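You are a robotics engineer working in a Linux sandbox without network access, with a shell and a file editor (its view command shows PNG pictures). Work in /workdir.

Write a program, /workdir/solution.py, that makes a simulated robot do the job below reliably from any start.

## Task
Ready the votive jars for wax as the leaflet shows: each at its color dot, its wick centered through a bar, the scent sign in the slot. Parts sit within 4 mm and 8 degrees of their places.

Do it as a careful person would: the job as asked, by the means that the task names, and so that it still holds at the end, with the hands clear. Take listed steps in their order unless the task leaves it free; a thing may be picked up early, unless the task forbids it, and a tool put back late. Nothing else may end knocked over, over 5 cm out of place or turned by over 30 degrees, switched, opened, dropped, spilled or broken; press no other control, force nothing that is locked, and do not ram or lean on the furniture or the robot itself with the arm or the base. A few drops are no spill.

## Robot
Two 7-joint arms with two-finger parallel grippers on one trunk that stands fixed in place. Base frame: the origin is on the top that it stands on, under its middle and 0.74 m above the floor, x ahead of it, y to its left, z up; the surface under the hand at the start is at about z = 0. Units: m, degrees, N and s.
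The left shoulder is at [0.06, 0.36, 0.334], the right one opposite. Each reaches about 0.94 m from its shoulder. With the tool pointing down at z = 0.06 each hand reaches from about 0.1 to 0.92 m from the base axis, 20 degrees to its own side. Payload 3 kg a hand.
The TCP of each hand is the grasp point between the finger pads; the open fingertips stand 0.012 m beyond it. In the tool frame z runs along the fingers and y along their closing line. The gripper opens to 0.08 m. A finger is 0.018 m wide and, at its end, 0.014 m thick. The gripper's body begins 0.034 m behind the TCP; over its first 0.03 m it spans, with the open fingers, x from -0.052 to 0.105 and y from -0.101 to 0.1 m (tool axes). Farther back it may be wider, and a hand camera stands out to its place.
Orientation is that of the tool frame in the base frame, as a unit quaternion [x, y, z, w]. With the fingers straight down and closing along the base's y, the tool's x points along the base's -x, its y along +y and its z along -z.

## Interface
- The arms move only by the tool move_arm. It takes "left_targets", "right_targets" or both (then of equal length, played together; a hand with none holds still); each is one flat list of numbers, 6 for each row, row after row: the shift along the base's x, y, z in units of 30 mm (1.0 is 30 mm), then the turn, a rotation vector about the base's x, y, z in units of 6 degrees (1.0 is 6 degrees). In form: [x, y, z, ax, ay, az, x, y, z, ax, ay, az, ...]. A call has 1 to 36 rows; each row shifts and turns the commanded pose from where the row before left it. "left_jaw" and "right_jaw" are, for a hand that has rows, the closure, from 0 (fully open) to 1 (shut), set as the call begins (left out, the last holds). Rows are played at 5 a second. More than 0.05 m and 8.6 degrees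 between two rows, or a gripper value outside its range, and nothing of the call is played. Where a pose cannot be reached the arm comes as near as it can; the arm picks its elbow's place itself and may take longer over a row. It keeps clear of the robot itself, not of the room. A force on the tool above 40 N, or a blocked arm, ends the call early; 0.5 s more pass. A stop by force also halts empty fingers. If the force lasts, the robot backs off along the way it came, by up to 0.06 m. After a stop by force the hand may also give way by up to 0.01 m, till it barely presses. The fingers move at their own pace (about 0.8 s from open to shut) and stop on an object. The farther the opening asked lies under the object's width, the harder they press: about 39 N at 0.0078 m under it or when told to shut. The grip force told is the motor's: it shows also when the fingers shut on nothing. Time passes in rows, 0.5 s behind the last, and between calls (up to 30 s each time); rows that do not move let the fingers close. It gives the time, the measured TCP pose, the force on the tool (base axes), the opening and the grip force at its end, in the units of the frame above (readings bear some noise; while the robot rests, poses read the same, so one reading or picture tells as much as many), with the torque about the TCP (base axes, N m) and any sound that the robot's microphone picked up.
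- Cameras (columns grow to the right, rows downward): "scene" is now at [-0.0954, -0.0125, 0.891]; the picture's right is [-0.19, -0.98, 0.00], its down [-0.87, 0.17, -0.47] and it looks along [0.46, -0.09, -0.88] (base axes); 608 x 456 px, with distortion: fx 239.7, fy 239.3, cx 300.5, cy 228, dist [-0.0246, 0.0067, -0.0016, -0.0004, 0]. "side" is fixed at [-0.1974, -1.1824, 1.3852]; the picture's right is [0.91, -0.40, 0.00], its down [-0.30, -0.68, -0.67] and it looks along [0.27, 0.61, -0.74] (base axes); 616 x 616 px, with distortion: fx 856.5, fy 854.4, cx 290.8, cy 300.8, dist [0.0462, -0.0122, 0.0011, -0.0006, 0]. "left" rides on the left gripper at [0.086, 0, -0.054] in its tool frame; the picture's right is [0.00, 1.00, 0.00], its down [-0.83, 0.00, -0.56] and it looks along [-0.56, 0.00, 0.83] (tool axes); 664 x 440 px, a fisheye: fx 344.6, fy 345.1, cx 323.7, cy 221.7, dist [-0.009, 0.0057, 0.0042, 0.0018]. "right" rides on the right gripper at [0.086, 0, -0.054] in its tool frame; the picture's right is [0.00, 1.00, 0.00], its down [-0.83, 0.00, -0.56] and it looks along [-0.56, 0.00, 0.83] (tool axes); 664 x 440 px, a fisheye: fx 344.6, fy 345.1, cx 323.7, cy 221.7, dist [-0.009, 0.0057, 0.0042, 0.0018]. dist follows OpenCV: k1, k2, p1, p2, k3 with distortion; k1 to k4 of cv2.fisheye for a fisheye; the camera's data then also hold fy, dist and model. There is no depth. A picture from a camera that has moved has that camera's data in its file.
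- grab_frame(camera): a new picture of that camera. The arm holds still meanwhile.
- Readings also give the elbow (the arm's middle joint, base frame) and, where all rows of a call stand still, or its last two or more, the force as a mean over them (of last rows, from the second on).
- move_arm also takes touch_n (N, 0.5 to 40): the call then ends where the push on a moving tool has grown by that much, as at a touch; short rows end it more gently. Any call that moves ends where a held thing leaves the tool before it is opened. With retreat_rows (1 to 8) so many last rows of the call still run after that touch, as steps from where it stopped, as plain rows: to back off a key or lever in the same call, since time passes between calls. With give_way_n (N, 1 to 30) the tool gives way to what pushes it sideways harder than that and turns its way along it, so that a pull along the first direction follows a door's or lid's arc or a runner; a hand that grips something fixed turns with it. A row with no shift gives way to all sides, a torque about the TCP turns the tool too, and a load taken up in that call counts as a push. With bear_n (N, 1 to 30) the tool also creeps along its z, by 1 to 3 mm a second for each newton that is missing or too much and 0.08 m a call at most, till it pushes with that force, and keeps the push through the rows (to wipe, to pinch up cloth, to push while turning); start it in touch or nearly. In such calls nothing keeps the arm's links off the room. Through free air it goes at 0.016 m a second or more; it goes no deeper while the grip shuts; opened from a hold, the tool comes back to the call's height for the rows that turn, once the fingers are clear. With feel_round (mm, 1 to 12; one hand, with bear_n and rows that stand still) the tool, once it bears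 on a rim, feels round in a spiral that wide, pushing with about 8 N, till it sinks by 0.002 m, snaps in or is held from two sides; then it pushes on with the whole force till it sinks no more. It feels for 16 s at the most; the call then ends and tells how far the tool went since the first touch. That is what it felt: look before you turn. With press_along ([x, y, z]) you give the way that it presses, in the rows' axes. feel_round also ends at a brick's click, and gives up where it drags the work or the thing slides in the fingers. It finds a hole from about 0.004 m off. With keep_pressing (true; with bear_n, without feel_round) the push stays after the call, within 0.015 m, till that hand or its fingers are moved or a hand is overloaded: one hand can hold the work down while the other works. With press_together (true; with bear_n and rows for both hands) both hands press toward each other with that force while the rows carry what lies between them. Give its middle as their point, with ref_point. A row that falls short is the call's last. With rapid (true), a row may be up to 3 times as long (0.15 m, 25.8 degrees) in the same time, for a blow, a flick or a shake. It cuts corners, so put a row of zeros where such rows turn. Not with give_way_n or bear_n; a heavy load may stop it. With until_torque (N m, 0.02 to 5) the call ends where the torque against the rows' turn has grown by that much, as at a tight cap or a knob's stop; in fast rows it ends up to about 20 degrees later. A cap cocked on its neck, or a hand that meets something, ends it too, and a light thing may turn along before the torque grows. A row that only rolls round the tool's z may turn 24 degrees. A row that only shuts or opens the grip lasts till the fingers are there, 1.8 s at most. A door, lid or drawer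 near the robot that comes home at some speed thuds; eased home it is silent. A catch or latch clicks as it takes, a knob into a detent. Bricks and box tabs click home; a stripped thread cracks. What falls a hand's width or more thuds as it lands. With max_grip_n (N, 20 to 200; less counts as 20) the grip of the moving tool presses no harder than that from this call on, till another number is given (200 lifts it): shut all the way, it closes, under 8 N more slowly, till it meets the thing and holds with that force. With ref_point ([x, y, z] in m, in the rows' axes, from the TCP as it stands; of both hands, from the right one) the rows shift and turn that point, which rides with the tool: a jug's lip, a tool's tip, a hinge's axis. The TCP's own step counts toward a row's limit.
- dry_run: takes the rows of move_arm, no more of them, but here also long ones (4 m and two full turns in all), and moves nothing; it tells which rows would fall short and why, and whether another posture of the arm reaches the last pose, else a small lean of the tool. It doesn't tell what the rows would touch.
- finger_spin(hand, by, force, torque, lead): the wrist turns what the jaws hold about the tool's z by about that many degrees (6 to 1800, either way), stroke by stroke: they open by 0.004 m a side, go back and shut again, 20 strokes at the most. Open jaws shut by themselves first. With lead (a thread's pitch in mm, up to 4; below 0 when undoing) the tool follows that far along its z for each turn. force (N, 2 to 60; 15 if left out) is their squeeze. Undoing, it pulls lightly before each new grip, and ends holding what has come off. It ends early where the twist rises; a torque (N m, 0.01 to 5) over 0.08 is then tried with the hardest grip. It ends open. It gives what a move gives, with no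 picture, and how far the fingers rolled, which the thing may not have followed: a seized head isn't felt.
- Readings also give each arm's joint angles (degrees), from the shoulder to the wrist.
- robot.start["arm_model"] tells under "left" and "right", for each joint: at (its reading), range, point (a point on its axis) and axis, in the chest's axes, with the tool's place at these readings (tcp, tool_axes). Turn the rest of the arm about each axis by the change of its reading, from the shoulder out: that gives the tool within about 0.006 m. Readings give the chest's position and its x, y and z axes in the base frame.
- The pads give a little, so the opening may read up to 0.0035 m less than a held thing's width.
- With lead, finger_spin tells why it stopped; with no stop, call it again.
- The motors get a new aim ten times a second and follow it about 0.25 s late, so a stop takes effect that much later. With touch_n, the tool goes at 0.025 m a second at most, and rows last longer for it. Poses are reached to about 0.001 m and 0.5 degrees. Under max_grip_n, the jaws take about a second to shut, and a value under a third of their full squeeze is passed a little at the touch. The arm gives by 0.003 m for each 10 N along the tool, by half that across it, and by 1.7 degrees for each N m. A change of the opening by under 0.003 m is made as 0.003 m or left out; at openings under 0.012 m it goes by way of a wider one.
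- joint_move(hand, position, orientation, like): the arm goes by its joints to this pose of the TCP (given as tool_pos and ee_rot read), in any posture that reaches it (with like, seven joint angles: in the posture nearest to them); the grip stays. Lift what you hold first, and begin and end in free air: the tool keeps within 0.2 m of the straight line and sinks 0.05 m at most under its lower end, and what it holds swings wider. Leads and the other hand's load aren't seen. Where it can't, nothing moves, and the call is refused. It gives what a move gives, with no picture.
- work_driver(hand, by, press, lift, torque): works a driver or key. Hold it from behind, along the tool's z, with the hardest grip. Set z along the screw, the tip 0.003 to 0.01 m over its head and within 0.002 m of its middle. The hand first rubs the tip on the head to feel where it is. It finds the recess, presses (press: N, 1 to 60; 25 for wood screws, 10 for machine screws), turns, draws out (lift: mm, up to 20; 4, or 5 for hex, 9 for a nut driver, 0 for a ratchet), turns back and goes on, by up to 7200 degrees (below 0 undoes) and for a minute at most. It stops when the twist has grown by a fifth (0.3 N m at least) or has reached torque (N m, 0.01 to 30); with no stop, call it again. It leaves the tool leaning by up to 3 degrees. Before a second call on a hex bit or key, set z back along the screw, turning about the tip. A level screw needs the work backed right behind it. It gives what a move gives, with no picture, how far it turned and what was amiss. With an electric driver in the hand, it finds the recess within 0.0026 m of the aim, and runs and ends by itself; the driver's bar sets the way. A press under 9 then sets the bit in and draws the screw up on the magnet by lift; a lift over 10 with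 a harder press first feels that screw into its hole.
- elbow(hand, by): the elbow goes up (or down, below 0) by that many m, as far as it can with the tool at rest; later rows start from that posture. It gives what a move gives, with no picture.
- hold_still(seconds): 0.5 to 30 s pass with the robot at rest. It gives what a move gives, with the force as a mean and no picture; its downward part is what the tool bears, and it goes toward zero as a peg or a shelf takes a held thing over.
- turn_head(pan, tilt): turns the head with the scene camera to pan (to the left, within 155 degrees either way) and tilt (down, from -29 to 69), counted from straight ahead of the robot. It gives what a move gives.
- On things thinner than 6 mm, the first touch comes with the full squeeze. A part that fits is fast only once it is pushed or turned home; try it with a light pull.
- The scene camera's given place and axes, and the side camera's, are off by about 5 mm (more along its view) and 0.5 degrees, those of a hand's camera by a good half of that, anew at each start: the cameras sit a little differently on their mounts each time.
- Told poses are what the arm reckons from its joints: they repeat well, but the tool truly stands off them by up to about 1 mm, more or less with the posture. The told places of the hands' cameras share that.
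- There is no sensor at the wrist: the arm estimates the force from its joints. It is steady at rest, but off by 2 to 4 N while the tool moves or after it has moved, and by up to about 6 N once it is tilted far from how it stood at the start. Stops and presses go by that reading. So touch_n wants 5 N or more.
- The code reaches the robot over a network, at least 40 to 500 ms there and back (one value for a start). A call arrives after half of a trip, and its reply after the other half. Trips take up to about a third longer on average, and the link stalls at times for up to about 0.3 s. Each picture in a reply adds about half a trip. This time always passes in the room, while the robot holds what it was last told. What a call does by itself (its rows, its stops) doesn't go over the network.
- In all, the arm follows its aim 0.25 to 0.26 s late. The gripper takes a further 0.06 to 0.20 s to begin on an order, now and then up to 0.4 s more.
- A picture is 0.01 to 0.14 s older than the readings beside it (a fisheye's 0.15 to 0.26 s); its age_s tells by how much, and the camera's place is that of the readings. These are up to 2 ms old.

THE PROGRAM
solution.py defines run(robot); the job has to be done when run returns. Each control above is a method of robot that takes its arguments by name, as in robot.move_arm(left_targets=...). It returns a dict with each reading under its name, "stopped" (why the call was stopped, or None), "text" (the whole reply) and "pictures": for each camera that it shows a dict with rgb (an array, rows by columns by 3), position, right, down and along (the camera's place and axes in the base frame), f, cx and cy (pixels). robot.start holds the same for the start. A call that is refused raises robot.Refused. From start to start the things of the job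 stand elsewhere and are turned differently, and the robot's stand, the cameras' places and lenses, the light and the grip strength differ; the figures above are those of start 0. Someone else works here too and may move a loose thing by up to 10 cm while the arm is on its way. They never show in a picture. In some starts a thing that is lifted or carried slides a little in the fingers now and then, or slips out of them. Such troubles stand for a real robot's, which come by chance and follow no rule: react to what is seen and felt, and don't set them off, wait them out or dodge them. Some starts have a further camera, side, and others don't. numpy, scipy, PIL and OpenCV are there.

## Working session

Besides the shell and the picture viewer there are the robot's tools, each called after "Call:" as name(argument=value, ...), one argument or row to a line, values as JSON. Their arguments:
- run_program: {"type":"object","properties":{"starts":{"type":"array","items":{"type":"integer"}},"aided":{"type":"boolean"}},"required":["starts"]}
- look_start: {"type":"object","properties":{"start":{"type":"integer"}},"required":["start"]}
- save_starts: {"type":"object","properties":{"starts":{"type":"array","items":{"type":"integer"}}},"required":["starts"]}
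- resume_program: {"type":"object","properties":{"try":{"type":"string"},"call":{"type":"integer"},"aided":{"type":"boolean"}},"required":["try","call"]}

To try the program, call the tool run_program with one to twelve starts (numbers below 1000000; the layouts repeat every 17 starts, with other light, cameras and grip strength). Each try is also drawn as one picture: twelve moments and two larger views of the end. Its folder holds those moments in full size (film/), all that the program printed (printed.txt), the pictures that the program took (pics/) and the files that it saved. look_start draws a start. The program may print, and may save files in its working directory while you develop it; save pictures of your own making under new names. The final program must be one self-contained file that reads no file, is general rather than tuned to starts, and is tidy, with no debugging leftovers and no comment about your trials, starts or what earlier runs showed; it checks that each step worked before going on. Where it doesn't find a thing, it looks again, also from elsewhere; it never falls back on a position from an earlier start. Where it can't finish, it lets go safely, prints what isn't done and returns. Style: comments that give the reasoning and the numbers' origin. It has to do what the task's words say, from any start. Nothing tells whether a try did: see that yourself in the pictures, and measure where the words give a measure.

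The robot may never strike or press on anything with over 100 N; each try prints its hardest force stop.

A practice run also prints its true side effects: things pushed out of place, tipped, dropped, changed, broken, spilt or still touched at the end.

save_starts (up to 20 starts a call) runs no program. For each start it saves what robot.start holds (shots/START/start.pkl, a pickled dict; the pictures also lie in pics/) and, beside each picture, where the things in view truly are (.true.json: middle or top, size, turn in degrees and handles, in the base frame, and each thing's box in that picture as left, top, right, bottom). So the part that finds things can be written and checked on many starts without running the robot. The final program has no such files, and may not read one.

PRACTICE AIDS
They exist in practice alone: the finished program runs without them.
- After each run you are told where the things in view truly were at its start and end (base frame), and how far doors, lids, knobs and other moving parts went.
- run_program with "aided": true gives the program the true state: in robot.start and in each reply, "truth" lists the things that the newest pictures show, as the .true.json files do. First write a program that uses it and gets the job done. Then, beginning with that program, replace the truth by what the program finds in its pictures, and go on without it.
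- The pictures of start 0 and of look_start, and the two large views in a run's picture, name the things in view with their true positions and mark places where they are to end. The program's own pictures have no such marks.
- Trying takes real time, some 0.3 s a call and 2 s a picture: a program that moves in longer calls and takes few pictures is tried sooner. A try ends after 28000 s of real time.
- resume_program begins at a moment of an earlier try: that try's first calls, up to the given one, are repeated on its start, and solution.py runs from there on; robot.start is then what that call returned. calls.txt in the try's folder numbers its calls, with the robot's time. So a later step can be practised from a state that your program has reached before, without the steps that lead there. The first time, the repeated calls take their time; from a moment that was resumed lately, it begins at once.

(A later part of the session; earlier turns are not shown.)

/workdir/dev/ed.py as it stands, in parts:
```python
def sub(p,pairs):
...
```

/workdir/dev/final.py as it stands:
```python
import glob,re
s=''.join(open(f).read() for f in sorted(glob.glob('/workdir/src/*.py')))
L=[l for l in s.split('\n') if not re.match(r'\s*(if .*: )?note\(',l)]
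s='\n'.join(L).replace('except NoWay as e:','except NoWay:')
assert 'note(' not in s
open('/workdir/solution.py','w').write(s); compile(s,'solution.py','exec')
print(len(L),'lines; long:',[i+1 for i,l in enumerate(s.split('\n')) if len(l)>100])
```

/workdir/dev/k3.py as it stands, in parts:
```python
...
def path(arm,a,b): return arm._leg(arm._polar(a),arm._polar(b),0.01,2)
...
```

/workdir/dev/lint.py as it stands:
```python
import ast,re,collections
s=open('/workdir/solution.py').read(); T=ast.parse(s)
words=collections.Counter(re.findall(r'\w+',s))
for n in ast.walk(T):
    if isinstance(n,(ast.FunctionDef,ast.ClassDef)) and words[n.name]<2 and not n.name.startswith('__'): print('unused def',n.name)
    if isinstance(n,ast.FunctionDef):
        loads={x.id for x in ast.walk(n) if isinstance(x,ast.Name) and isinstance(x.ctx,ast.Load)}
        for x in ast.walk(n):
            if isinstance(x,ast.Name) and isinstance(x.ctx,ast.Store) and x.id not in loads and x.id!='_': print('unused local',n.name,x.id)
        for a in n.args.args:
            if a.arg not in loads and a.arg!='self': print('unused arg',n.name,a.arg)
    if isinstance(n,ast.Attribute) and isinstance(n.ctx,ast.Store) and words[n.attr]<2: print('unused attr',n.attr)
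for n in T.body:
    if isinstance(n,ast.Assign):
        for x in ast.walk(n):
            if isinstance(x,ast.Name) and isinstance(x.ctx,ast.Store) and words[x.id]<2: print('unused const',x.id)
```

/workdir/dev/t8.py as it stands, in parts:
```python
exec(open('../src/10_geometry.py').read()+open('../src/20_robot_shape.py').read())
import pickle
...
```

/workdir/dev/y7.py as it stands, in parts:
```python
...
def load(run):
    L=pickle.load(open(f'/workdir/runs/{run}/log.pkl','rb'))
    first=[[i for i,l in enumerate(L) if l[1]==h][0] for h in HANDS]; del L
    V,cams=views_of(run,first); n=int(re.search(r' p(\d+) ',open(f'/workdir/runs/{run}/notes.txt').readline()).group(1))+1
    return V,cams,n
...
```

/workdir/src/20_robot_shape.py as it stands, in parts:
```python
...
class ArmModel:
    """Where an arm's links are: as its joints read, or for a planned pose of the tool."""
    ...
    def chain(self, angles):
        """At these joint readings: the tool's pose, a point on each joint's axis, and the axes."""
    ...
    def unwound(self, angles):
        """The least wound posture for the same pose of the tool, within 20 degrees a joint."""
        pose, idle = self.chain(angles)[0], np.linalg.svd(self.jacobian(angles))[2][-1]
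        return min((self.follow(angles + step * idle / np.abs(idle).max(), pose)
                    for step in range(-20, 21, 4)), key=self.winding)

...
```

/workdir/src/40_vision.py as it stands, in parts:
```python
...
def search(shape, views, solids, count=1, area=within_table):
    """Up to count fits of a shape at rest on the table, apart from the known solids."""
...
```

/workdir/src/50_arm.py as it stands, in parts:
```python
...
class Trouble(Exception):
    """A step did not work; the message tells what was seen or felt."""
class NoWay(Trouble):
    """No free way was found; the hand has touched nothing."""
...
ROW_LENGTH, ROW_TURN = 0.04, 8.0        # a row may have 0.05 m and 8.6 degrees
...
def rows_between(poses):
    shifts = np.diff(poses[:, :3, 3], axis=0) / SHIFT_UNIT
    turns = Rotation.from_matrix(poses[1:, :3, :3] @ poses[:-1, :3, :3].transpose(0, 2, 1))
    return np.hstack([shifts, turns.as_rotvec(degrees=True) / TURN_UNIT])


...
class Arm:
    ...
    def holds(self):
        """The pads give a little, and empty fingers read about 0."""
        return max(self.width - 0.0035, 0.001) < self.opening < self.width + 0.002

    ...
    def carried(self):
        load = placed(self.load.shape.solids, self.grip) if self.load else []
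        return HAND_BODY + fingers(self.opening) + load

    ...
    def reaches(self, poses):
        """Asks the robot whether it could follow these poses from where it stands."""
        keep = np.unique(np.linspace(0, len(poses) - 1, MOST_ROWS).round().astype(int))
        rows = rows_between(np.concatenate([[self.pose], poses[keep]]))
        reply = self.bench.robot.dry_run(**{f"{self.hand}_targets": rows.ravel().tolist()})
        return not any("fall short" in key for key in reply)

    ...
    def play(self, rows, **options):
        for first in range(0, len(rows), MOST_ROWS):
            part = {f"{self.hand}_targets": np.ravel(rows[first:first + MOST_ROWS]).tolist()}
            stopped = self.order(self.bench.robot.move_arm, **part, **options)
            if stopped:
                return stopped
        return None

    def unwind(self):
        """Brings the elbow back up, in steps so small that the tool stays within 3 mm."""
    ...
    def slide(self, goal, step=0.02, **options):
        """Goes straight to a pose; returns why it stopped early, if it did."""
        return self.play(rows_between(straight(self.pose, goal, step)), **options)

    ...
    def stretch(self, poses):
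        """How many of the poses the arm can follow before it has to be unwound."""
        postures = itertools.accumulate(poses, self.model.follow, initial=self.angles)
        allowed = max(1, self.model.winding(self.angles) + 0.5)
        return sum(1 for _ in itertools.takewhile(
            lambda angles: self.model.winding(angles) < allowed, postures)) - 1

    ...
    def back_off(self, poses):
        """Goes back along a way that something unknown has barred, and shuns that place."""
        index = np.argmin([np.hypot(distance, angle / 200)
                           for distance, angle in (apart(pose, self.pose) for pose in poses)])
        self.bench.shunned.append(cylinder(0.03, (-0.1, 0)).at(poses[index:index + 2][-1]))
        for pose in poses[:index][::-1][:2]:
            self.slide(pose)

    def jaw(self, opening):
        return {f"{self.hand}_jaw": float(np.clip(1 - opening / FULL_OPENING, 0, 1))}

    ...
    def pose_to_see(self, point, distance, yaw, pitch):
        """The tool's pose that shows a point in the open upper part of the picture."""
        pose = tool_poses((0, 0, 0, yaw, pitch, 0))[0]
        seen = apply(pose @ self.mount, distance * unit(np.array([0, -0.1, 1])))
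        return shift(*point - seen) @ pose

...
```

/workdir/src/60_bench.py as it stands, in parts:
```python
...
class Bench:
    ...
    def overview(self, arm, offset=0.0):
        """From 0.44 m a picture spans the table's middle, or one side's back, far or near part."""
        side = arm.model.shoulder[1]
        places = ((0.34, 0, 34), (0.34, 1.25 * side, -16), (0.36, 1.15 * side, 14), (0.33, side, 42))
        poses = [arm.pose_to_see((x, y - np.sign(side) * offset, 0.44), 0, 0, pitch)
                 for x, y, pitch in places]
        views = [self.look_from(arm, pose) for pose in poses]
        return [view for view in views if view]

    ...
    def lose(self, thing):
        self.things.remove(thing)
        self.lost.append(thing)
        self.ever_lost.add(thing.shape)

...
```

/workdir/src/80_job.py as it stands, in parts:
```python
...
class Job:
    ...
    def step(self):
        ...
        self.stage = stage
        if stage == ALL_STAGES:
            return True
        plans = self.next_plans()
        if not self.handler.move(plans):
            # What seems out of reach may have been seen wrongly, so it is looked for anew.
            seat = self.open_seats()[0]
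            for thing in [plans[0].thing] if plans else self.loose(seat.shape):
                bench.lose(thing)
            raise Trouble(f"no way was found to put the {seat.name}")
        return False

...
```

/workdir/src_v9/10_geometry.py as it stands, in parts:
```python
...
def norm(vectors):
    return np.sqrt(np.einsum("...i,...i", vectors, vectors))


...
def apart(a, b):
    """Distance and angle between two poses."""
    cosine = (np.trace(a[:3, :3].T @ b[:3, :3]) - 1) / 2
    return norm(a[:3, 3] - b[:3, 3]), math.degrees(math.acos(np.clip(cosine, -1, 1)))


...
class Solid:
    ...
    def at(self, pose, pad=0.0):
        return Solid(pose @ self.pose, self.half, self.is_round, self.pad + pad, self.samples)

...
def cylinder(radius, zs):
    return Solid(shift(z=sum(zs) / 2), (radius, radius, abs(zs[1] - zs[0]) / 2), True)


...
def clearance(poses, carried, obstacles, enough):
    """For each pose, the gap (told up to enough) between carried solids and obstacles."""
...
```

```bash
cd /workdir/dev; cp -r ../src ../src_v10; python3 final.py; python3 lint.py; grep -n "first := fit\|first\b" ../solution.py | head; sed -n '/    def order/,/    def jaw/p' ../solution.py
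```

```text
2538 lines; long: [1596]
unused def run
41:    """The pose for a shift (first three numbers) and a rotation vector in radians."""
99:        # Convex bodies first meet with an edge or a corner, so edge points stand
630:# Seeing. A thing is first sought by its colour, then its outline is fitted to edges.
1043:    """Tries each way of lying among the poses, the usual one first, and each end for end."""
1151:        first = poses[0]
1152:        if touches(first, 0.008):
1153:            fits.append(fitted(climb(shape, first[None], patches, slack, crowd=60)))
1154:        poses = [pose for pose in poses if np.any(np.greater(shape.error(pose, first), (0.01, 20)))]
1367:        for first in range(0, len(rows), MOST_ROWS):
1368:            part = {f"{self.hand}_targets": np.ravel(rows[first:first + MOST_ROWS]).tolist()}
    def order(self, control, **arguments):
        """Has the robot move this arm; returns why it stopped early, if it did."""
        self.bench.readings, self.at_rest = control(**arguments), False
        self.pose = pose_of(self.reading("tool_pos"),
                            Rotation.from_quat(self.reading("ee_rot")).as_matrix())
        return self.bench.readings["stopped"]

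    def play(self, rows, **options):
        for first in range(0, len(rows), MOST_ROWS):
            part = {f"{self.hand}_targets": np.ravel(rows[first:first + MOST_ROWS]).tolist()}
            stopped = self.order(self.bench.robot.move_arm, **part, **options)
            if stopped:
                return stopped
        return None

    def unwind(self):
        """Brings the elbow back up, in steps so small that the tool stays within 3 mm."""
        place = dict(position=self.pose[:3, 3].tolist(),
                     orientation=Rotation.from_matrix(self.pose[:3, :3]).as_quat().tolist())
        with contextlib.suppress(self.bench.robot.Refused):
            for _ in range(6):
                like = self.model.unwound(self.angles)
                if (self.model.winding(like) > self.model.winding(self.angles) - 0.2
                        or self.order(self.bench.robot.joint_move, hand=self.hand,
                                      like=like.tolist(), **place)):
                    break

    def slide(self, goal, step=0.02, **options):
        """Goes straight to a pose; returns why it stopped early, if it did."""
        return self.play(rows_between(straight(self.pose, goal, step)), **options)

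    def feel_down(self, poses):
        """Goes gently through poses till something stops it; tells whether nothing did."""
        for pose in poses:
            stopped = self.slide(pose, 0.002, touch_n=TOUCH)
            # A call that ends just short of the touch force leaves the arm bent by 2 to 3 mm.
            if stopped or (self.pose - pose)[2, 3] > 0.002:
                return False
        return True

    def come_out(self):
        if self.way_out is not None:
            self.slide(self.way_out, 0.012)
            self.way_out = None

    def rise_clear(self):
        """Goes straight up till the hand is above anything that may stand on the table."""
        self.come_out()
        lowest = min(apply(self.pose @ solid.pose, solid.samples)[:, 2].min() - solid.pad
                     for solid in self.carried())
        if lowest < PARTS_HEIGHT + TRAVEL_GAP:
            self.slide(shift(z=PARTS_HEIGHT + TRAVEL_GAP - lowest) @ self.pose)

    def stretch(self, poses):
        """How many of the poses the arm can follow before it has to be unwound."""
        postures = itertools.accumulate(poses, self.model.follow, initial=self.angles)
        allowed = max(1, self.model.winding(self.angles) + 0.5)
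        return sum(1 for _ in itertools.takewhile(
            lambda angles: self.model.winding(angles) < allowed, postures)) - 1

    def travel(self, goal, opening=None):
        """Goes to a pose through free air, with the empty fingers going to an opening."""
        self.come_out()
        carried = self.carried() + (fingers(opening) if opening is not None else [])
        chain = self.route(self.pose, goal, carried, self.bench.obstacles(self))
        if chain is None:
            raise NoWay(f"the {self.hand} hand has no free way")
        # Each leg repeats the pose before it: that row of rest keeps the corner sharp.
        step = ROW_LENGTH * (0.7 if self.load else 1)
        poses = np.concatenate([self._leg(a, b, step, ROW_TURN) for a, b in zip(chain, chain[1:])])
        reached, stopped = 0, None
        while reached < len(poses) - 1 and not stopped:
            if self.stretch(poses[reached + 1:]) < len(poses) - 1 - reached:
                self.unwind()
            part = poses[reached + 1:][:max(3, self.stretch(poses[reached + 1:]))]
            if not self.reaches(part):
                raise NoWay(f"the {self.hand} arm would fall short")
            stopped = self.play(rows_between(np.concatenate([[self.pose], part])),
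                                **({} if opening is None else self.jaw(opening)))
            reached += len(part)
        distance, angle = apart(self.pose, goal)
        if stopped:
            self.back_off(poses[:reached + 1])
        if stopped or distance > 0.008 or angle > 3:
            raise Trouble(f"the {self.hand} hand ended {1000 * distance:.0f} mm and "
                          f"{angle:.0f} degrees off its goal ({stopped or 'no stop'})")

    def back_off(self, poses):
        """Goes back along a way that something unknown has barred, and shuns that place."""
        index = np.argmin([np.hypot(distance, angle / 200)
                           for distance, angle in (apart(pose, self.pose) for pose in poses)])
        self.bench.shunned.append(cylinder(0.03, (-0.1, 0)).at(poses[index:index + 2][-1]))
        for pose in poses[:index][::-1][:2]:
            self.slide(pose)

    def jaw(self, opening):
```

```bash
cd /workdir/dev; python3 - <<'E'
from ed import sub
sub('50_arm.py',[
(("        reached, stopped = 0, None","        if stopped or distance > 0.008"),
'''        ahead, stopped = poses[1:], None
        while len(ahead) and not stopped:
            if self.stretch(ahead) < len(ahead):
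                self.unwind()
            part, ahead = np.split(ahead, [max(3, self.stretch(ahead))])
            if not self.reaches(part):
                raise NoWay(f"the {self.hand} arm would fall short")
            stopped = self.play(rows_between(np.concatenate([[self.pose], part])),
                                **({} if opening is None else self.jaw(opening)))
        distance, angle = apart(self.pose, goal)
        if stopped:
            self.back_off(poses[:len(poses) - len(ahead)])
'''),
(("        index = np.argmin([np.hypot(distance","    def jaw("),
'''        # A turn of 200 degrees is weighed as 1 m, as in the rows' limits.
        index = np.argmin([np.hypot(distance, angle / 200)
                           for distance, angle in (apart(pose, self.pose) for pose in poses)])
        place = cylinder(0.03, (-0.1, 0)).at(poses[min(index + 1, len(poses) - 1)])
        for pose in poses[:index][::-1][:3]:
            self.slide(pose)
        if clearance(self.pose[None], self.carried(), [place], 0.01)[0] > 0:
            self.bench.shunned.append(place)

'''),
])
sub('50_arm.py',[('''        # A turn of 200 degrees is weighed as 1 m, as in the rows' limits.
        index = np.argmin([np.hypot(distance, angle / 200)
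                           for distance, angle in (apart(pose, self.pose) for pose in poses)])
''','''        index = norm(np.array([apart(pose, self.pose) for pose in poses])
                     / (ROW_LENGTH, ROW_TURN)).argmin()
''')])
sub('60_bench.py',[('''        places = ((0.34, 0, 34), (0.34, 1.25 * side, -16), (0.36, 1.15 * side, 14), (0.33, side, 42))
        poses = [arm.pose_to_see((x, y - np.sign(side) * offset, 0.44), 0, 0, pitch)
                 for x, y, pitch in places]
''','''        places = ((0.34, 0, 34), (0.34, 1.25, -16), (0.36, 1.15, 14), (0.33, 1, 42))
        poses = [arm.pose_to_see((x, share * side - np.sign(side) * offset, 0.44), 0, 0, pitch)
                 for x, share, pitch in places]
''')])
sub('80_job.py',[('''                bench.lose(thing)
            raise Trouble(f"no way''','''                bench.lose(thing)
            bench.shunned.clear()
            raise Trouble(f"no way''')])
E
python3 final.py; python3 - <<'E'
import sys,re,glob,pickle,numpy as np
sys.path.insert(0,'/workdir'); import solution as S
st=pickle.load(open('/workdir/shots/0/start.pkl','rb'))
M={h:S.ArmModel(st['arm_model'][h],st['chest position']) for h in S.HANDS}
D=[]
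for f in glob.glob('/workdir/runs/04[6-9]*/notes.txt'):
    for l in open(f):
        m=re.search(r'unwind (\w+) \[([^\]]*)\] \S+ \[([^\]]*)\]',l)
        if m:
            a,b=[np.array(m.group(i).split(),float) for i in (2,3)]; mm=M[m.group(1)]
            D.append(S.apart(mm.chain(a)[0],mm.chain((a+b)/2)[0]))
D=np.array(D)*(1000,1); print(len(D),np.percentile(D,[50,90,99,100],axis=0).round(1))
E
```

```text
2540 lines; long: []
415 [[0.3 0. ]
 [3.  0.3]
 [5.6 0.7]
 [7.5 0.8]]
```

```bash
cd /workdir/dev; python3 - <<'E'
from ed import sub
sub('20_robot_shape.py',[("range(-20, 21, 4)","range(-16, 17, 4)"),("within 20 degrees a joint","within 16 degrees a joint")])
sub('50_arm.py',[("stays within 3 mm.","stays within 5 mm.")])
E
python3 final.py; cp ../solution.py final_v10.py; rm -rf ../src_v10; cp -r ../src ../src_v10
```

```text
2540 lines; long: []
```

Call:
run_program(
  starts=[300,301,302,303,304,305],
)

```text
start 300: the program ran to its end; ended at 550 s after 397 calls; force stops 0; side effects: none; picture: runs/050_start300/film.png
truly, at the start (base frame, m): amber votive jar middle [0.257, 0.135, 0.031], turned -116.0 degrees; tabbed wick middle [0.24, -0.262, 0.045], turned -62.0 degrees; wick bar middle [0.174, -0.183, 0.007], turned 20.0 degrees; green votive jar middle [0.296, 0.305, 0.031], turned 88.0 degrees; tabbed wick middle [0.308, -0.407, 0.045], turned -104.0 degrees; wick bar middle [0.334, -0.326, 0.007], turned 143.0 degrees; blue votive jar middle [0.096, 0.208, 0.031], turned 112.0 degrees; tabbed wick middle [0.242, -0.341, 0.045], turned -105.0 degrees; wick bar middle [0.261, -0.502, 0.007], turned 154.0 degrees; scent sign middle [0.44, -0.376, 0.038], turned -100.0 degrees; leaflet middle [0.548, -0.042,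 0.133], turned -72.0 degrees; sign block middle [0.44, -0.376, 0.013], turned -100.0 degrees; scent oil tin middle [0.649, -0.57, 0.055], turned 0.0 degrees
truly, at the end (base frame, m): amber votive jar middle [0.3, 0.03, 0.041], turned -116.0 degrees; tabbed wick middle [0.299, -0.071, 0.063], turned -67.0 degrees; wick bar middle [0.3, 0.03, 0.075], turned 0.0 degrees; green votive jar middle [0.299, -0.07, 0.041], turned 88.0 degrees; tabbed wick middle [0.3, 0.031, 0.063], turned -135.0 degrees; wick bar middle [0.3, -0.17, 0.075], turned 180.0 degrees; blue votive jar middle [0.299, -0.17, 0.041], turned 111.0 degrees; tabbed wick middle [0.3, -0.17, 0.063], turned -91.0 degrees; wick bar middle [0.299, -0.07, 0.075], turned 180.0 degrees; scent sign middle [0.357, -0.069, 0.04], turned -90.0 degrees
The jars are ready for wax.

start 301: the program ran to its end; ended at 545 s after 398 calls; force stops 0; side effects: none; picture: runs/050_start301/film.png
truly, at the start (base frame, m): amber votive jar middle [0.285, 0.526, 0.031], turned 2.0 degrees; tabbed wick middle [0.22, 0.068, 0.045], turned -110.0 degrees; wick bar middle [0.332, 0.069, 0.007], turned 5.0 degrees; green votive jar middle [0.375, 0.553, 0.031], turned 69.0 degrees; tabbed wick middle [0.142, 0.057, 0.045], turned -91.0 degrees; wick bar middle [0.351, -0.026, 0.007], turned -24.0 degrees; blue votive jar middle [0.165, 0.523, 0.031], turned 14.0 degrees; tabbed wick middle [0.157, -0.056, 0.045], turned -56.0 degrees; wick bar middle [0.455, -0.061, 0.007], turned 156.0 degrees; scent sign middle [0.54, 0.018, 0.038], turned -105.0 degrees; sign block middle [0.54, 0.018, 0.013], turned -105.0 degrees; leaflet middle [0.588, 0.308, 0.133], turned -82.0 degrees; scent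 oil tin middle [0.699, -0.22, 0.055], turned 0.0 degrees
truly, at the end (base frame, m): amber votive jar middle [0.349, 0.38, 0.041], turned 3.0 degrees; tabbed wick middle [0.349, 0.28, 0.063], turned -86.0 degrees; wick bar middle [0.35, 0.28, 0.075], turned -180.0 degrees; green votive jar middle [0.35, 0.28, 0.041], turned 69.0 degrees; tabbed wick middle [0.349, 0.378, 0.063], turned 127.0 degrees; wick bar middle [0.349, 0.379, 0.075], turned 0.0 degrees; blue votive jar middle [0.35, 0.18, 0.041], turned -46.0 degrees; tabbed wick middle [0.35, 0.18, 0.063], turned -52.0 degrees; wick bar middle [0.349, 0.181, 0.075], turned -180.0 degrees; scent sign middle [0.407, 0.279, 0.04], turned -90.0 degrees
The jars are ready for wax.

start 302: the program ran to its end; ended at 691 s after 382 calls; force stops 0; side effects: none; picture: runs/050_start302/film.png
truly, at the start (base frame, m): amber votive jar middle [0.214, 0.151, 0.031], turned -61.0 degrees; tabbed wick middle [0.12, -0.064, 0.045], turned -86.0 degrees; wick bar middle [0.39, -0.198, 0.007], turned 57.0 degrees; green votive jar middle [0.443, 0.223, 0.031], turned -179.0 degrees; tabbed wick middle [0.241, -0.204, 0.045], turned -114.0 degrees; wick bar middle [0.414, -0.315, 0.007], turned 163.0 degrees; blue votive jar middle [0.324, 0.382, 0.031], turned -178.0 degrees; tabbed wick middle [0.271, -0.356, 0.045], turned -79.0 degrees; wick bar middle [0.45, -0.392, 0.007], turned 166.0 degrees; scent sign middle [0.455, -0.194, 0.038], turned -89.0 degrees; leaflet middle [0.608, 0.012, 0.133], turned -96.0 degrees; sign block middle [0.455, -0.194, 0.013], turned -89.0 degrees; scent oil tin middle [0.699, -0.47, 0.055], turned 0.0 degrees; soy wax box middle [0.689, 0.53,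 0.07], turned -84.0 degrees
truly, at the end (base frame, m): amber votive jar middle [0.349, 0.13, 0.041], turned 14.0 degrees; tabbed wick middle [0.349, 0.03, 0.063], turned -92.0 degrees; wick bar middle [0.349, 0.03, 0.075], turned -180.0 degrees; green votive jar middle [0.349, 0.03, 0.041], turned -178.0 degrees; tabbed wick middle [0.349, -0.071, 0.063], turned -112.0 degrees; wick bar middle [0.349, -0.071, 0.075], turned 0.0 degrees; blue votive jar middle [0.349, -0.07, 0.041], turned 167.0 degrees; tabbed wick middle [0.348, 0.13, 0.063], turned -98.0 degrees; wick bar middle [0.349, 0.13, 0.075], turned -180.0 degrees; scent sign middle [0.408, 0.029, 0.04], turned -90.0 degrees
The jars are ready for wax.

start 303: the program ran to its end; ended at 630 s after 405 calls; force stops 0; side effects: none; picture: runs/050_start303/film.png
truly, at the start (base frame, m): amber votive jar middle [0.251, 0.194, 0.031], turned -24.0 degrees; tabbed wick middle [0.126, -0.136, 0.045], turned -101.0 degrees; wick bar middle [0.304, -0.198, 0.007], turned -14.0 degrees; green votive jar middle [0.45, 0.095, 0.031], turned 0.0 degrees; tabbed wick middle [0.322, -0.354, 0.045], turned -91.0 degrees; wick bar middle [0.275, -0.291, 0.007], turned 94.0 degrees; blue votive jar middle [0.091, 0.203, 0.031], turned 16.0 degrees; tabbed wick middle [0.217, -0.365, 0.045], turned -109.0 degrees; wick bar middle [0.4, -0.336, 0.007], turned -127.0 degrees; scent sign middle [0.513, -0.248, 0.038], turned -79.0 degrees; leaflet middle [0.611, 0.064, 0.133], turned -89.0 degrees; scent oil tin middle [0.649, -0.52, 0.055], turned 0.0 degrees; sign block middle [0.513, -0.248, 0.013], turned -79.0 degrees
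truly, at the end (base frame, m): amber votive jar middle [0.299, 0.08, 0.041], turned 35.0 degrees; tabbed wick middle [0.299, -0.019, 0.063], turned -98.0 degrees; wick bar middle [0.3, 0.079, 0.075], turned 0.0 degrees; green votive jar middle [0.299, -0.02, 0.041], turned 0.0 degrees; tabbed wick middle [0.299, -0.12, 0.063], turned 164.0 degrees; wick bar middle [0.3, -0.121, 0.075], turned -180.0 degrees; blue votive jar middle [0.3, -0.12, 0.041], turned 16.0 degrees; tabbed wick middle [0.3, 0.08, 0.063], turned -83.0 degrees; wick bar middle [0.299, -0.02, 0.075], turned 180.0 degrees; scent sign middle [0.358, -0.02, 0.04], turned -90.0 degrees
The jars are ready for wax.

start 304: the program ran to its end; ended at 715 s after 395 calls; force stops 0; side effects: none; picture: runs/050_start304/film.png
truly, at the start (base frame, m): amber votive jar middle [0.285, 0.231, 0.031], turned 94.0 degrees; tabbed wick middle [0.19, -0.201, 0.045], turned -124.0 degrees; wick bar middle [0.485, -0.119, 0.007], turned -83.0 degrees; green votive jar middle [0.442, 0.226, 0.031], turned 53.0 degrees; tabbed wick middle [0.329, -0.348, 0.045], turned -111.0 degrees; wick bar middle [0.4, -0.331, 0.007], turned -23.0 degrees; blue votive jar middle [0.293, 0.375, 0.031], turned 179.0 degrees; tabbed wick middle [0.298, -0.273, 0.045], turned -116.0 degrees; wick bar middle [0.297, -0.437, 0.007], turned -108.0 degrees; scent sign middle [0.506, -0.304, 0.038], turned -116.0 degrees; sign block middle [0.506, -0.304, 0.013], turned -116.0 degrees; leaflet middle [0.64, -0.017, 0.133], turned -88.0 degrees; scent oil tin middle [0.699, -0.52, 0.055], turned 0.0 degrees; soy wax box middle [0.689, 0.48, 0.07], turned -84.0 degrees
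truly, at the end (base frame, m): amber votive jar middle [0.349, 0.08, 0.041], turned 138.0 degrees; tabbed wick middle [0.35, 0.079, 0.063], turned -128.0 degrees; wick bar middle [0.351, 0.08, 0.075], turned 0.0 degrees; green votive jar middle [0.35, -0.02, 0.041], turned 54.0 degrees; tabbed wick middle [0.35, -0.02, 0.063], turned -159.0 degrees; wick bar middle [0.349, -0.121, 0.075], turned -180.0 degrees; blue votive jar middle [0.349, -0.12, 0.041], turned 164.0 degrees; tabbed wick middle [0.349, -0.119, 0.063], turned -114.0 degrees; wick bar middle [0.349, -0.02, 0.075], turned 178.0 degrees; scent sign middle [0.408, -0.019, 0.04], turned -90.0 degrees
The jars are ready for wax.

start 305: the program ran to its end; ended at 584 s after 431 calls; force stops 0; side effects: none; picture: runs/050_start305/film.png
truly, at the start (base frame, m): amber votive jar middle [0.231, 0.1, 0.031], turned 168.0 degrees; tabbed wick middle [0.142, -0.209, 0.045], turned -113.0 degrees; wick bar middle [0.457, -0.302, 0.007], turned 37.0 degrees; green votive jar middle [0.324, 0.308, 0.031], turned 121.0 degrees; tabbed wick middle [0.372, -0.321, 0.045], turned -79.0 degrees; wick bar middle [0.396, -0.401, 0.007], turned 24.0 degrees; blue votive jar middle [0.134, 0.193, 0.031], turned -36.0 degrees; tabbed wick middle [0.168, -0.283, 0.045], turned -109.0 degrees; wick bar middle [0.342, -0.494, 0.007], turned 54.0 degrees; scent sign middle [0.554, -0.206, 0.038], turned -107.0 degrees; leaflet middle [0.59, 0.084, 0.133], turned -84.0 degrees; sign block middle [0.554, -0.206, 0.013], turned -107.0 degrees; scent oil tin middle [0.699, -0.57, 0.055], turned 0.0 degrees
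truly, at the end (base frame, m): amber votive jar middle [0.35, 0.03, 0.041], turned 167.0 degrees; tabbed wick middle [0.35, -0.169, 0.063], turned -103.0 degrees; wick bar middle [0.35, -0.17, 0.075], turned 0.0 degrees; green votive jar middle [0.349, -0.07, 0.041], turned 121.0 degrees; tabbed wick middle [0.349, -0.07, 0.063], turned -81.0 degrees; wick bar middle [0.349, 0.03, 0.075], turned 0.0 degrees; blue votive jar middle [0.349, -0.17, 0.041], turned -51.0 degrees; tabbed wick middle [0.35, 0.03, 0.063], turned -112.0 degrees; wick bar middle [0.349, -0.071, 0.075], turned 0.0 degrees; scent sign middle [0.408, -0.071, 0.04], turned -90.0 degrees
Trying again, since the right hand ended 258 mm and 19 degrees off its goal (stopped in row 4 (right hand): the held thing left the tool; the commanded pose is now the measured one).
The jars are ready for wax.
```

View /workdir/runs/050_start305/film.png

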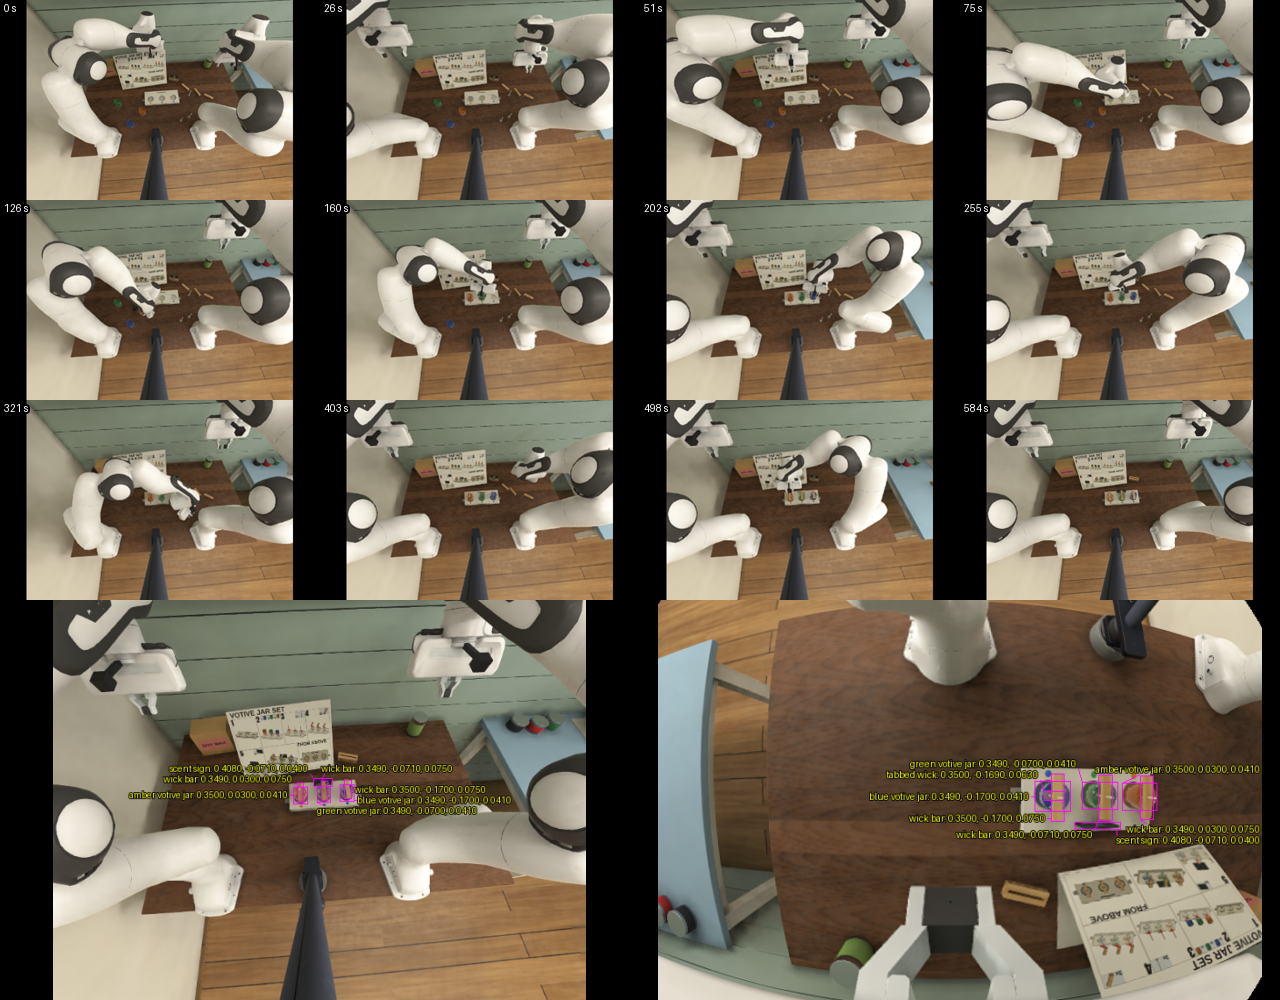

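```bash
cd /workdir/dev; grep -n -i -E 'left the tool|stop' ../runs/050_start305/calls.txt | head -20 | cut -c1-160; python3 - <<'E'
from ed import sub
sub('50_arm.py',[('''        if stopped:
            self.back_off(''','''        # A call also stops where the load is lost; the hand then stays above where it fell.
        if stopped and (not self.load or self.holds()):
            self.back_off(''')])
E
bash build.sh
```

```text
(no output)
```

Call:
run_program(
  starts=[305,214,215,216,217,218],
  aided=true,
)

```text
start 305: the program ran to its end; ended at 580 s after 417 calls; force stops 0; side effects: none; picture: runs/051_start305/film.png
truly, at the start (base frame, m): amber votive jar middle [0.231, 0.1, 0.031], turned 168.0 degrees; tabbed wick middle [0.142, -0.209, 0.045], turned -113.0 degrees; wick bar middle [0.457, -0.302, 0.007], turned 37.0 degrees; green votive jar middle [0.324, 0.308, 0.031], turned 121.0 degrees; tabbed wick middle [0.372, -0.321, 0.045], turned -79.0 degrees; wick bar middle [0.396, -0.401, 0.007], turned 24.0 degrees; blue votive jar middle [0.134, 0.193, 0.031], turned -36.0 degrees; tabbed wick middle [0.168, -0.283, 0.045], turned -109.0 degrees; wick bar middle [0.342, -0.494, 0.007], turned 54.0 degrees; scent sign middle [0.554, -0.206, 0.038], turned -107.0 degrees; leaflet middle [0.59, 0.084, 0.133], turned -84.0 degrees; sign block middle [0.554, -0.206, 0.013], turned -107.0 degrees; scent oil tin middle [0.699, -0.57, 0.055], turned 0.0 degrees
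truly, at the end (base frame, m): amber votive jar middle [0.349, 0.03, 0.041], turned -118.0 degrees; tabbed wick middle [0.35, -0.169, 0.063], turned -104.0 degrees; wick bar middle [0.349, 0.03, 0.075], turned 0.0 degrees; green votive jar middle [0.349, -0.07, 0.041], turned 121.0 degrees; tabbed wick middle [0.349, -0.07, 0.063], turned -69.0 degrees; wick bar middle [0.349, -0.071, 0.075], turned 0.0 degrees; blue votive jar middle [0.349, -0.17, 0.041], turned -51.0 degrees; tabbed wick middle [0.35, 0.031, 0.063], turned -112.0 degrees; wick bar middle [0.35, -0.17, 0.075], turned 0.0 degrees; scent sign middle [0.407, -0.071, 0.04], turned -90.0 degrees

start 214: the program ran to its end; ended at 986 s after 563 calls; force stops 0; side effects: none; picture: runs/051_start214/film.png
truly, at the start (base frame, m): amber votive jar middle [0.24, 0.4, 0.031], turned 22.0 degrees; tabbed wick middle [0.23, -0.012, 0.045], turned -125.0 degrees; wick bar middle [0.354, 0.008, 0.009], turned 13.0 degrees; green votive jar middle [0.392, 0.569, 0.031], turned -20.0 degrees; tabbed wick middle [0.13, 0.01, 0.045], turned -63.0 degrees; wick bar middle [0.326, -0.054, 0.007], turned -19.0 degrees; blue votive jar middle [0.199, 0.578, 0.031], turned 115.0 degrees; tabbed wick middle [0.241, -0.153, 0.045], turned -61.0 degrees; wick bar middle [0.444, -0.214, 0.007], turned 19.0 degrees; scent sign middle [0.466, -0.095, 0.038], turned -111.0 degrees; sign block middle [0.466, -0.095, 0.013], turned -111.0 degrees; leaflet middle [0.573, 0.264, 0.133], turned -99.0 degrees; scent oil tin middle [0.699, -0.32, 0.055], turned 0.0 degrees
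truly, at the end (base frame, m): amber votive jar middle [0.349, 0.279, 0.041], turned 23.0 degrees; tabbed wick middle [0.349, 0.179, 0.063], turned -130.0 degrees; wick bar middle [0.349, 0.079, 0.075], turned -180.0 degrees; green votive jar middle [0.349, 0.18, 0.041], turned -65.0 degrees; tabbed wick middle [0.349, 0.08, 0.063], turned -64.0 degrees; wick bar middle [0.35, 0.28, 0.075], turned 0.0 degrees; blue votive jar middle [0.349, 0.081, 0.041], turned -135.0 degrees; tabbed wick middle [0.349, 0.28, 0.063], turned -8.0 degrees; wick bar middle [0.35, 0.18, 0.075], turned -180.0 degrees; scent sign middle [0.408, 0.181, 0.04], turned -90.0 degrees
Trying again, since the left hand ended 372 mm and 46 degrees off its goal (stopped in row 8 (left hand): the held thing left the tool; the commanded pose is now the measured one).
Trying again, since no way was found to put the bar on the blue jar.

start 215: the program ran to its end; ended at 588 s after 396 calls; force stops 0; side effects: none; picture: runs/051_start215/film.png
truly, at the start (base frame, m): amber votive jar middle [0.257, 0.135, 0.031], turned -116.0 degrees; tabbed wick middle [0.24, -0.262, 0.045], turned -62.0 degrees; wick bar middle [0.174, -0.183, 0.007], turned 20.0 degrees; green votive jar middle [0.296, 0.305, 0.031], turned 88.0 degrees; tabbed wick middle [0.308, -0.407, 0.045], turned -104.0 degrees; wick bar middle [0.334, -0.326, 0.007], turned 143.0 degrees; blue votive jar middle [0.096, 0.208, 0.031], turned 112.0 degrees; tabbed wick middle [0.242, -0.341, 0.045], turned -105.0 degrees; wick bar middle [0.261, -0.502, 0.007], turned 154.0 degrees; scent sign middle [0.44, -0.376, 0.038], turned -100.0 degrees; leaflet middle [0.548, -0.042, 0.133], turned -72.0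 degrees; sign block middle [0.44, -0.376, 0.013], turned -100.0 degrees; scent oil tin middle [0.649, -0.57, 0.055], turned 0.0 degrees
truly, at the end (base frame, m): amber votive jar middle [0.299, 0.03, 0.041], turned -115.0 degrees; tabbed wick middle [0.299, -0.069, 0.063], turned -63.0 degrees; wick bar middle [0.3, 0.03, 0.075], turned 0.0 degrees; green votive jar middle [0.299, -0.07, 0.041], turned 88.0 degrees; tabbed wick middle [0.299, 0.031, 0.063], turned -134.0 degrees; wick bar middle [0.3, -0.17, 0.075], turned -180.0 degrees; blue votive jar middle [0.299, -0.17, 0.041], turned 126.0 degrees; tabbed wick middle [0.299, -0.17, 0.063], turned -112.0 degrees; wick bar middle [0.3, -0.07, 0.075], turned -180.0 degrees; scent sign middle [0.358, -0.069, 0.04], turned -90.0 degrees

start 216: the program ran to its end; ended at 485 s after 350 calls; force stops 0; side effects: none; picture: runs/051_start216/film.png
truly, at the start (base frame, m): amber votive jar middle [0.285, 0.526, 0.031], turned 2.0 degrees; tabbed wick middle [0.22, 0.068, 0.045], turned -110.0 degrees; wick bar middle [0.332, 0.069, 0.007], turned 5.0 degrees; green votive jar middle [0.375, 0.553, 0.031], turned 69.0 degrees; tabbed wick middle [0.142, 0.057, 0.045], turned -91.0 degrees; wick bar middle [0.351, -0.026, 0.007], turned -24.0 degrees; blue votive jar middle [0.165, 0.523, 0.031], turned 14.0 degrees; tabbed wick middle [0.157, -0.056, 0.045], turned -56.0 degrees; wick bar middle [0.455, -0.061, 0.007], turned 156.0 degrees; scent sign middle [0.54, 0.018, 0.038], turned -105.0 degrees; sign block middle [0.54, 0.018, 0.013], turned -105.0 degrees; scent oil tin middle [0.699, -0.22, 0.055], turned 0.0 degrees; leaflet middle [0.588, 0.308, 0.133], turned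 -82.0 degrees
truly, at the end (base frame, m): amber votive jar middle [0.285, 0.526, 0.031], turned 2.0 degrees; tabbed wick middle [0.22, 0.068, 0.045], turned -110.0 degrees; wick bar middle [0.332, 0.069, 0.007], turned 5.0 degrees; green votive jar middle [0.375, 0.553, 0.031], turned 69.0 degrees; tabbed wick middle [0.142, 0.057, 0.045], turned -91.0 degrees; wick bar middle [0.351, -0.026, 0.007], turned -24.0 degrees; blue votive jar middle [0.165, 0.523, 0.031], turned 14.0 degrees; tabbed wick middle [0.157, -0.056, 0.045], turned -56.0 degrees; wick bar middle [0.455, -0.061, 0.007], turned 156.0 degrees; scent sign middle [0.54, 0.018, 0.038], turned -105.0 degrees
Trying again, since the right camera's views of the tray do not agree.
Trying again, since the right camera's views of the tray do not agree.
Trying again, since the right camera's views of the tray do not agree.
Trying again, since the right camera's views of the tray do not agree.
Trying again, since the right camera's views of the tray do not agree.
Trying again, since the right camera's views of the tray do not agree.
Trying again, since the right camera's views of the tray do not agree.
Trying again, since the right camera's views of the tray do not agree.
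Trying again, since the right camera's views of the tray do not agree.
Trying again, since the right camera's views of the tray do not agree.

start 217: the program ran to its end; ended at 717 s after 505 calls; force stops 0; side effects: none; picture: runs/051_start217/film.png
truly, at the start (base frame, m): amber votive jar middle [0.214, 0.151, 0.031], turned -61.0 degrees; tabbed wick middle [0.12, -0.064, 0.045], turned -86.0 degrees; wick bar middle [0.39, -0.198, 0.007], turned 57.0 degrees; green votive jar middle [0.443, 0.223, 0.031], turned -179.0 degrees; tabbed wick middle [0.241, -0.204, 0.045], turned -114.0 degrees; wick bar middle [0.414, -0.315, 0.007], turned 163.0 degrees; blue votive jar middle [0.324, 0.382, 0.031], turned -178.0 degrees; tabbed wick middle [0.271, -0.356, 0.045], turned -79.0 degrees; wick bar middle [0.45, -0.392, 0.007], turned 166.0 degrees; scent sign middle [0.455, -0.194, 0.038], turned -89.0 degrees; leaflet middle [0.608, 0.012, 0.133], turned -96.0 degrees; sign block middle [0.455, -0.194, 0.013], turned -89.0 degrees; soy wax box middle [0.689, 0.53, 0.07], turned -84.0 degrees; scent oil tin middle [0.699, -0.47, 0.055], turned 0.0 degrees
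truly, at the end (base frame, m): amber votive jar middle [0.349, 0.13, 0.041], turned 14.0 degrees; tabbed wick middle [0.349, -0.07, 0.063], turned -96.0 degrees; wick bar middle [0.349, 0.029, 0.075], turned 180.0 degrees; green votive jar middle [0.349, 0.029, 0.041], turned -179.0 degrees; tabbed wick middle [0.349, 0.03, 0.063], turned -113.0 degrees; wick bar middle [0.349, -0.069, 0.075], turned 0.0 degrees; blue votive jar middle [0.349, -0.069, 0.041], turned 167.0 degrees; tabbed wick middle [0.349, 0.13, 0.063], turned -83.0 degrees; wick bar middle [0.35, 0.13, 0.075], turned -178.0 degrees; scent sign middle [0.408, 0.03, 0.04], turned -90.0 degrees

start 218: the program ran to its end; ended at 589 s after 393 calls; force stops 0; side effects: none; picture: runs/051_start218/film.png
truly, at the start (base frame, m): amber votive jar middle [0.251, 0.194, 0.031], turned -24.0 degrees; tabbed wick middle [0.126, -0.136, 0.045], turned -101.0 degrees; wick bar middle [0.304, -0.198, 0.007], turned -14.0 degrees; green votive jar middle [0.45, 0.095, 0.031], turned 0.0 degrees; tabbed wick middle [0.322, -0.354, 0.045], turned -91.0 degrees; wick bar middle [0.275, -0.291, 0.007], turned 94.0 degrees; blue votive jar middle [0.091, 0.203, 0.031], turned 16.0 degrees; tabbed wick middle [0.217, -0.365, 0.045], turned -109.0 degrees; wick bar middle [0.4, -0.336, 0.007], turned -127.0 degrees; scent sign middle [0.513, -0.248, 0.038], turned -79.0 degrees; leaflet middle [0.611, 0.064, 0.133], turned -89.0 degrees; scent oil tin middle [0.649, -0.52, 0.055], turned 0.0 degrees; sign block middle [0.513, -0.248, 0.013], turned -79.0 degrees
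truly, at the end (base frame, m): amber votive jar middle [0.299, 0.08, 0.041], turned 35.0 degrees; tabbed wick middle [0.299, -0.02, 0.063], turned -98.0 degrees; wick bar middle [0.299, 0.08, 0.075], turned 0.0 degrees; green votive jar middle [0.299, -0.02, 0.041], turned -1.0 degrees; tabbed wick middle [0.3, -0.12, 0.063], turned 163.0 degrees; wick bar middle [0.3, -0.121, 0.075], turned -180.0 degrees; blue votive jar middle [0.299, -0.12, 0.041], turned 16.0 degrees; tabbed wick middle [0.3, 0.08, 0.063], turned -84.0 degrees; wick bar middle [0.299, -0.019, 0.075], turned 180.0 degrees; scent sign middle [0.357, -0.02, 0.04], turned -90.0 degrees
```

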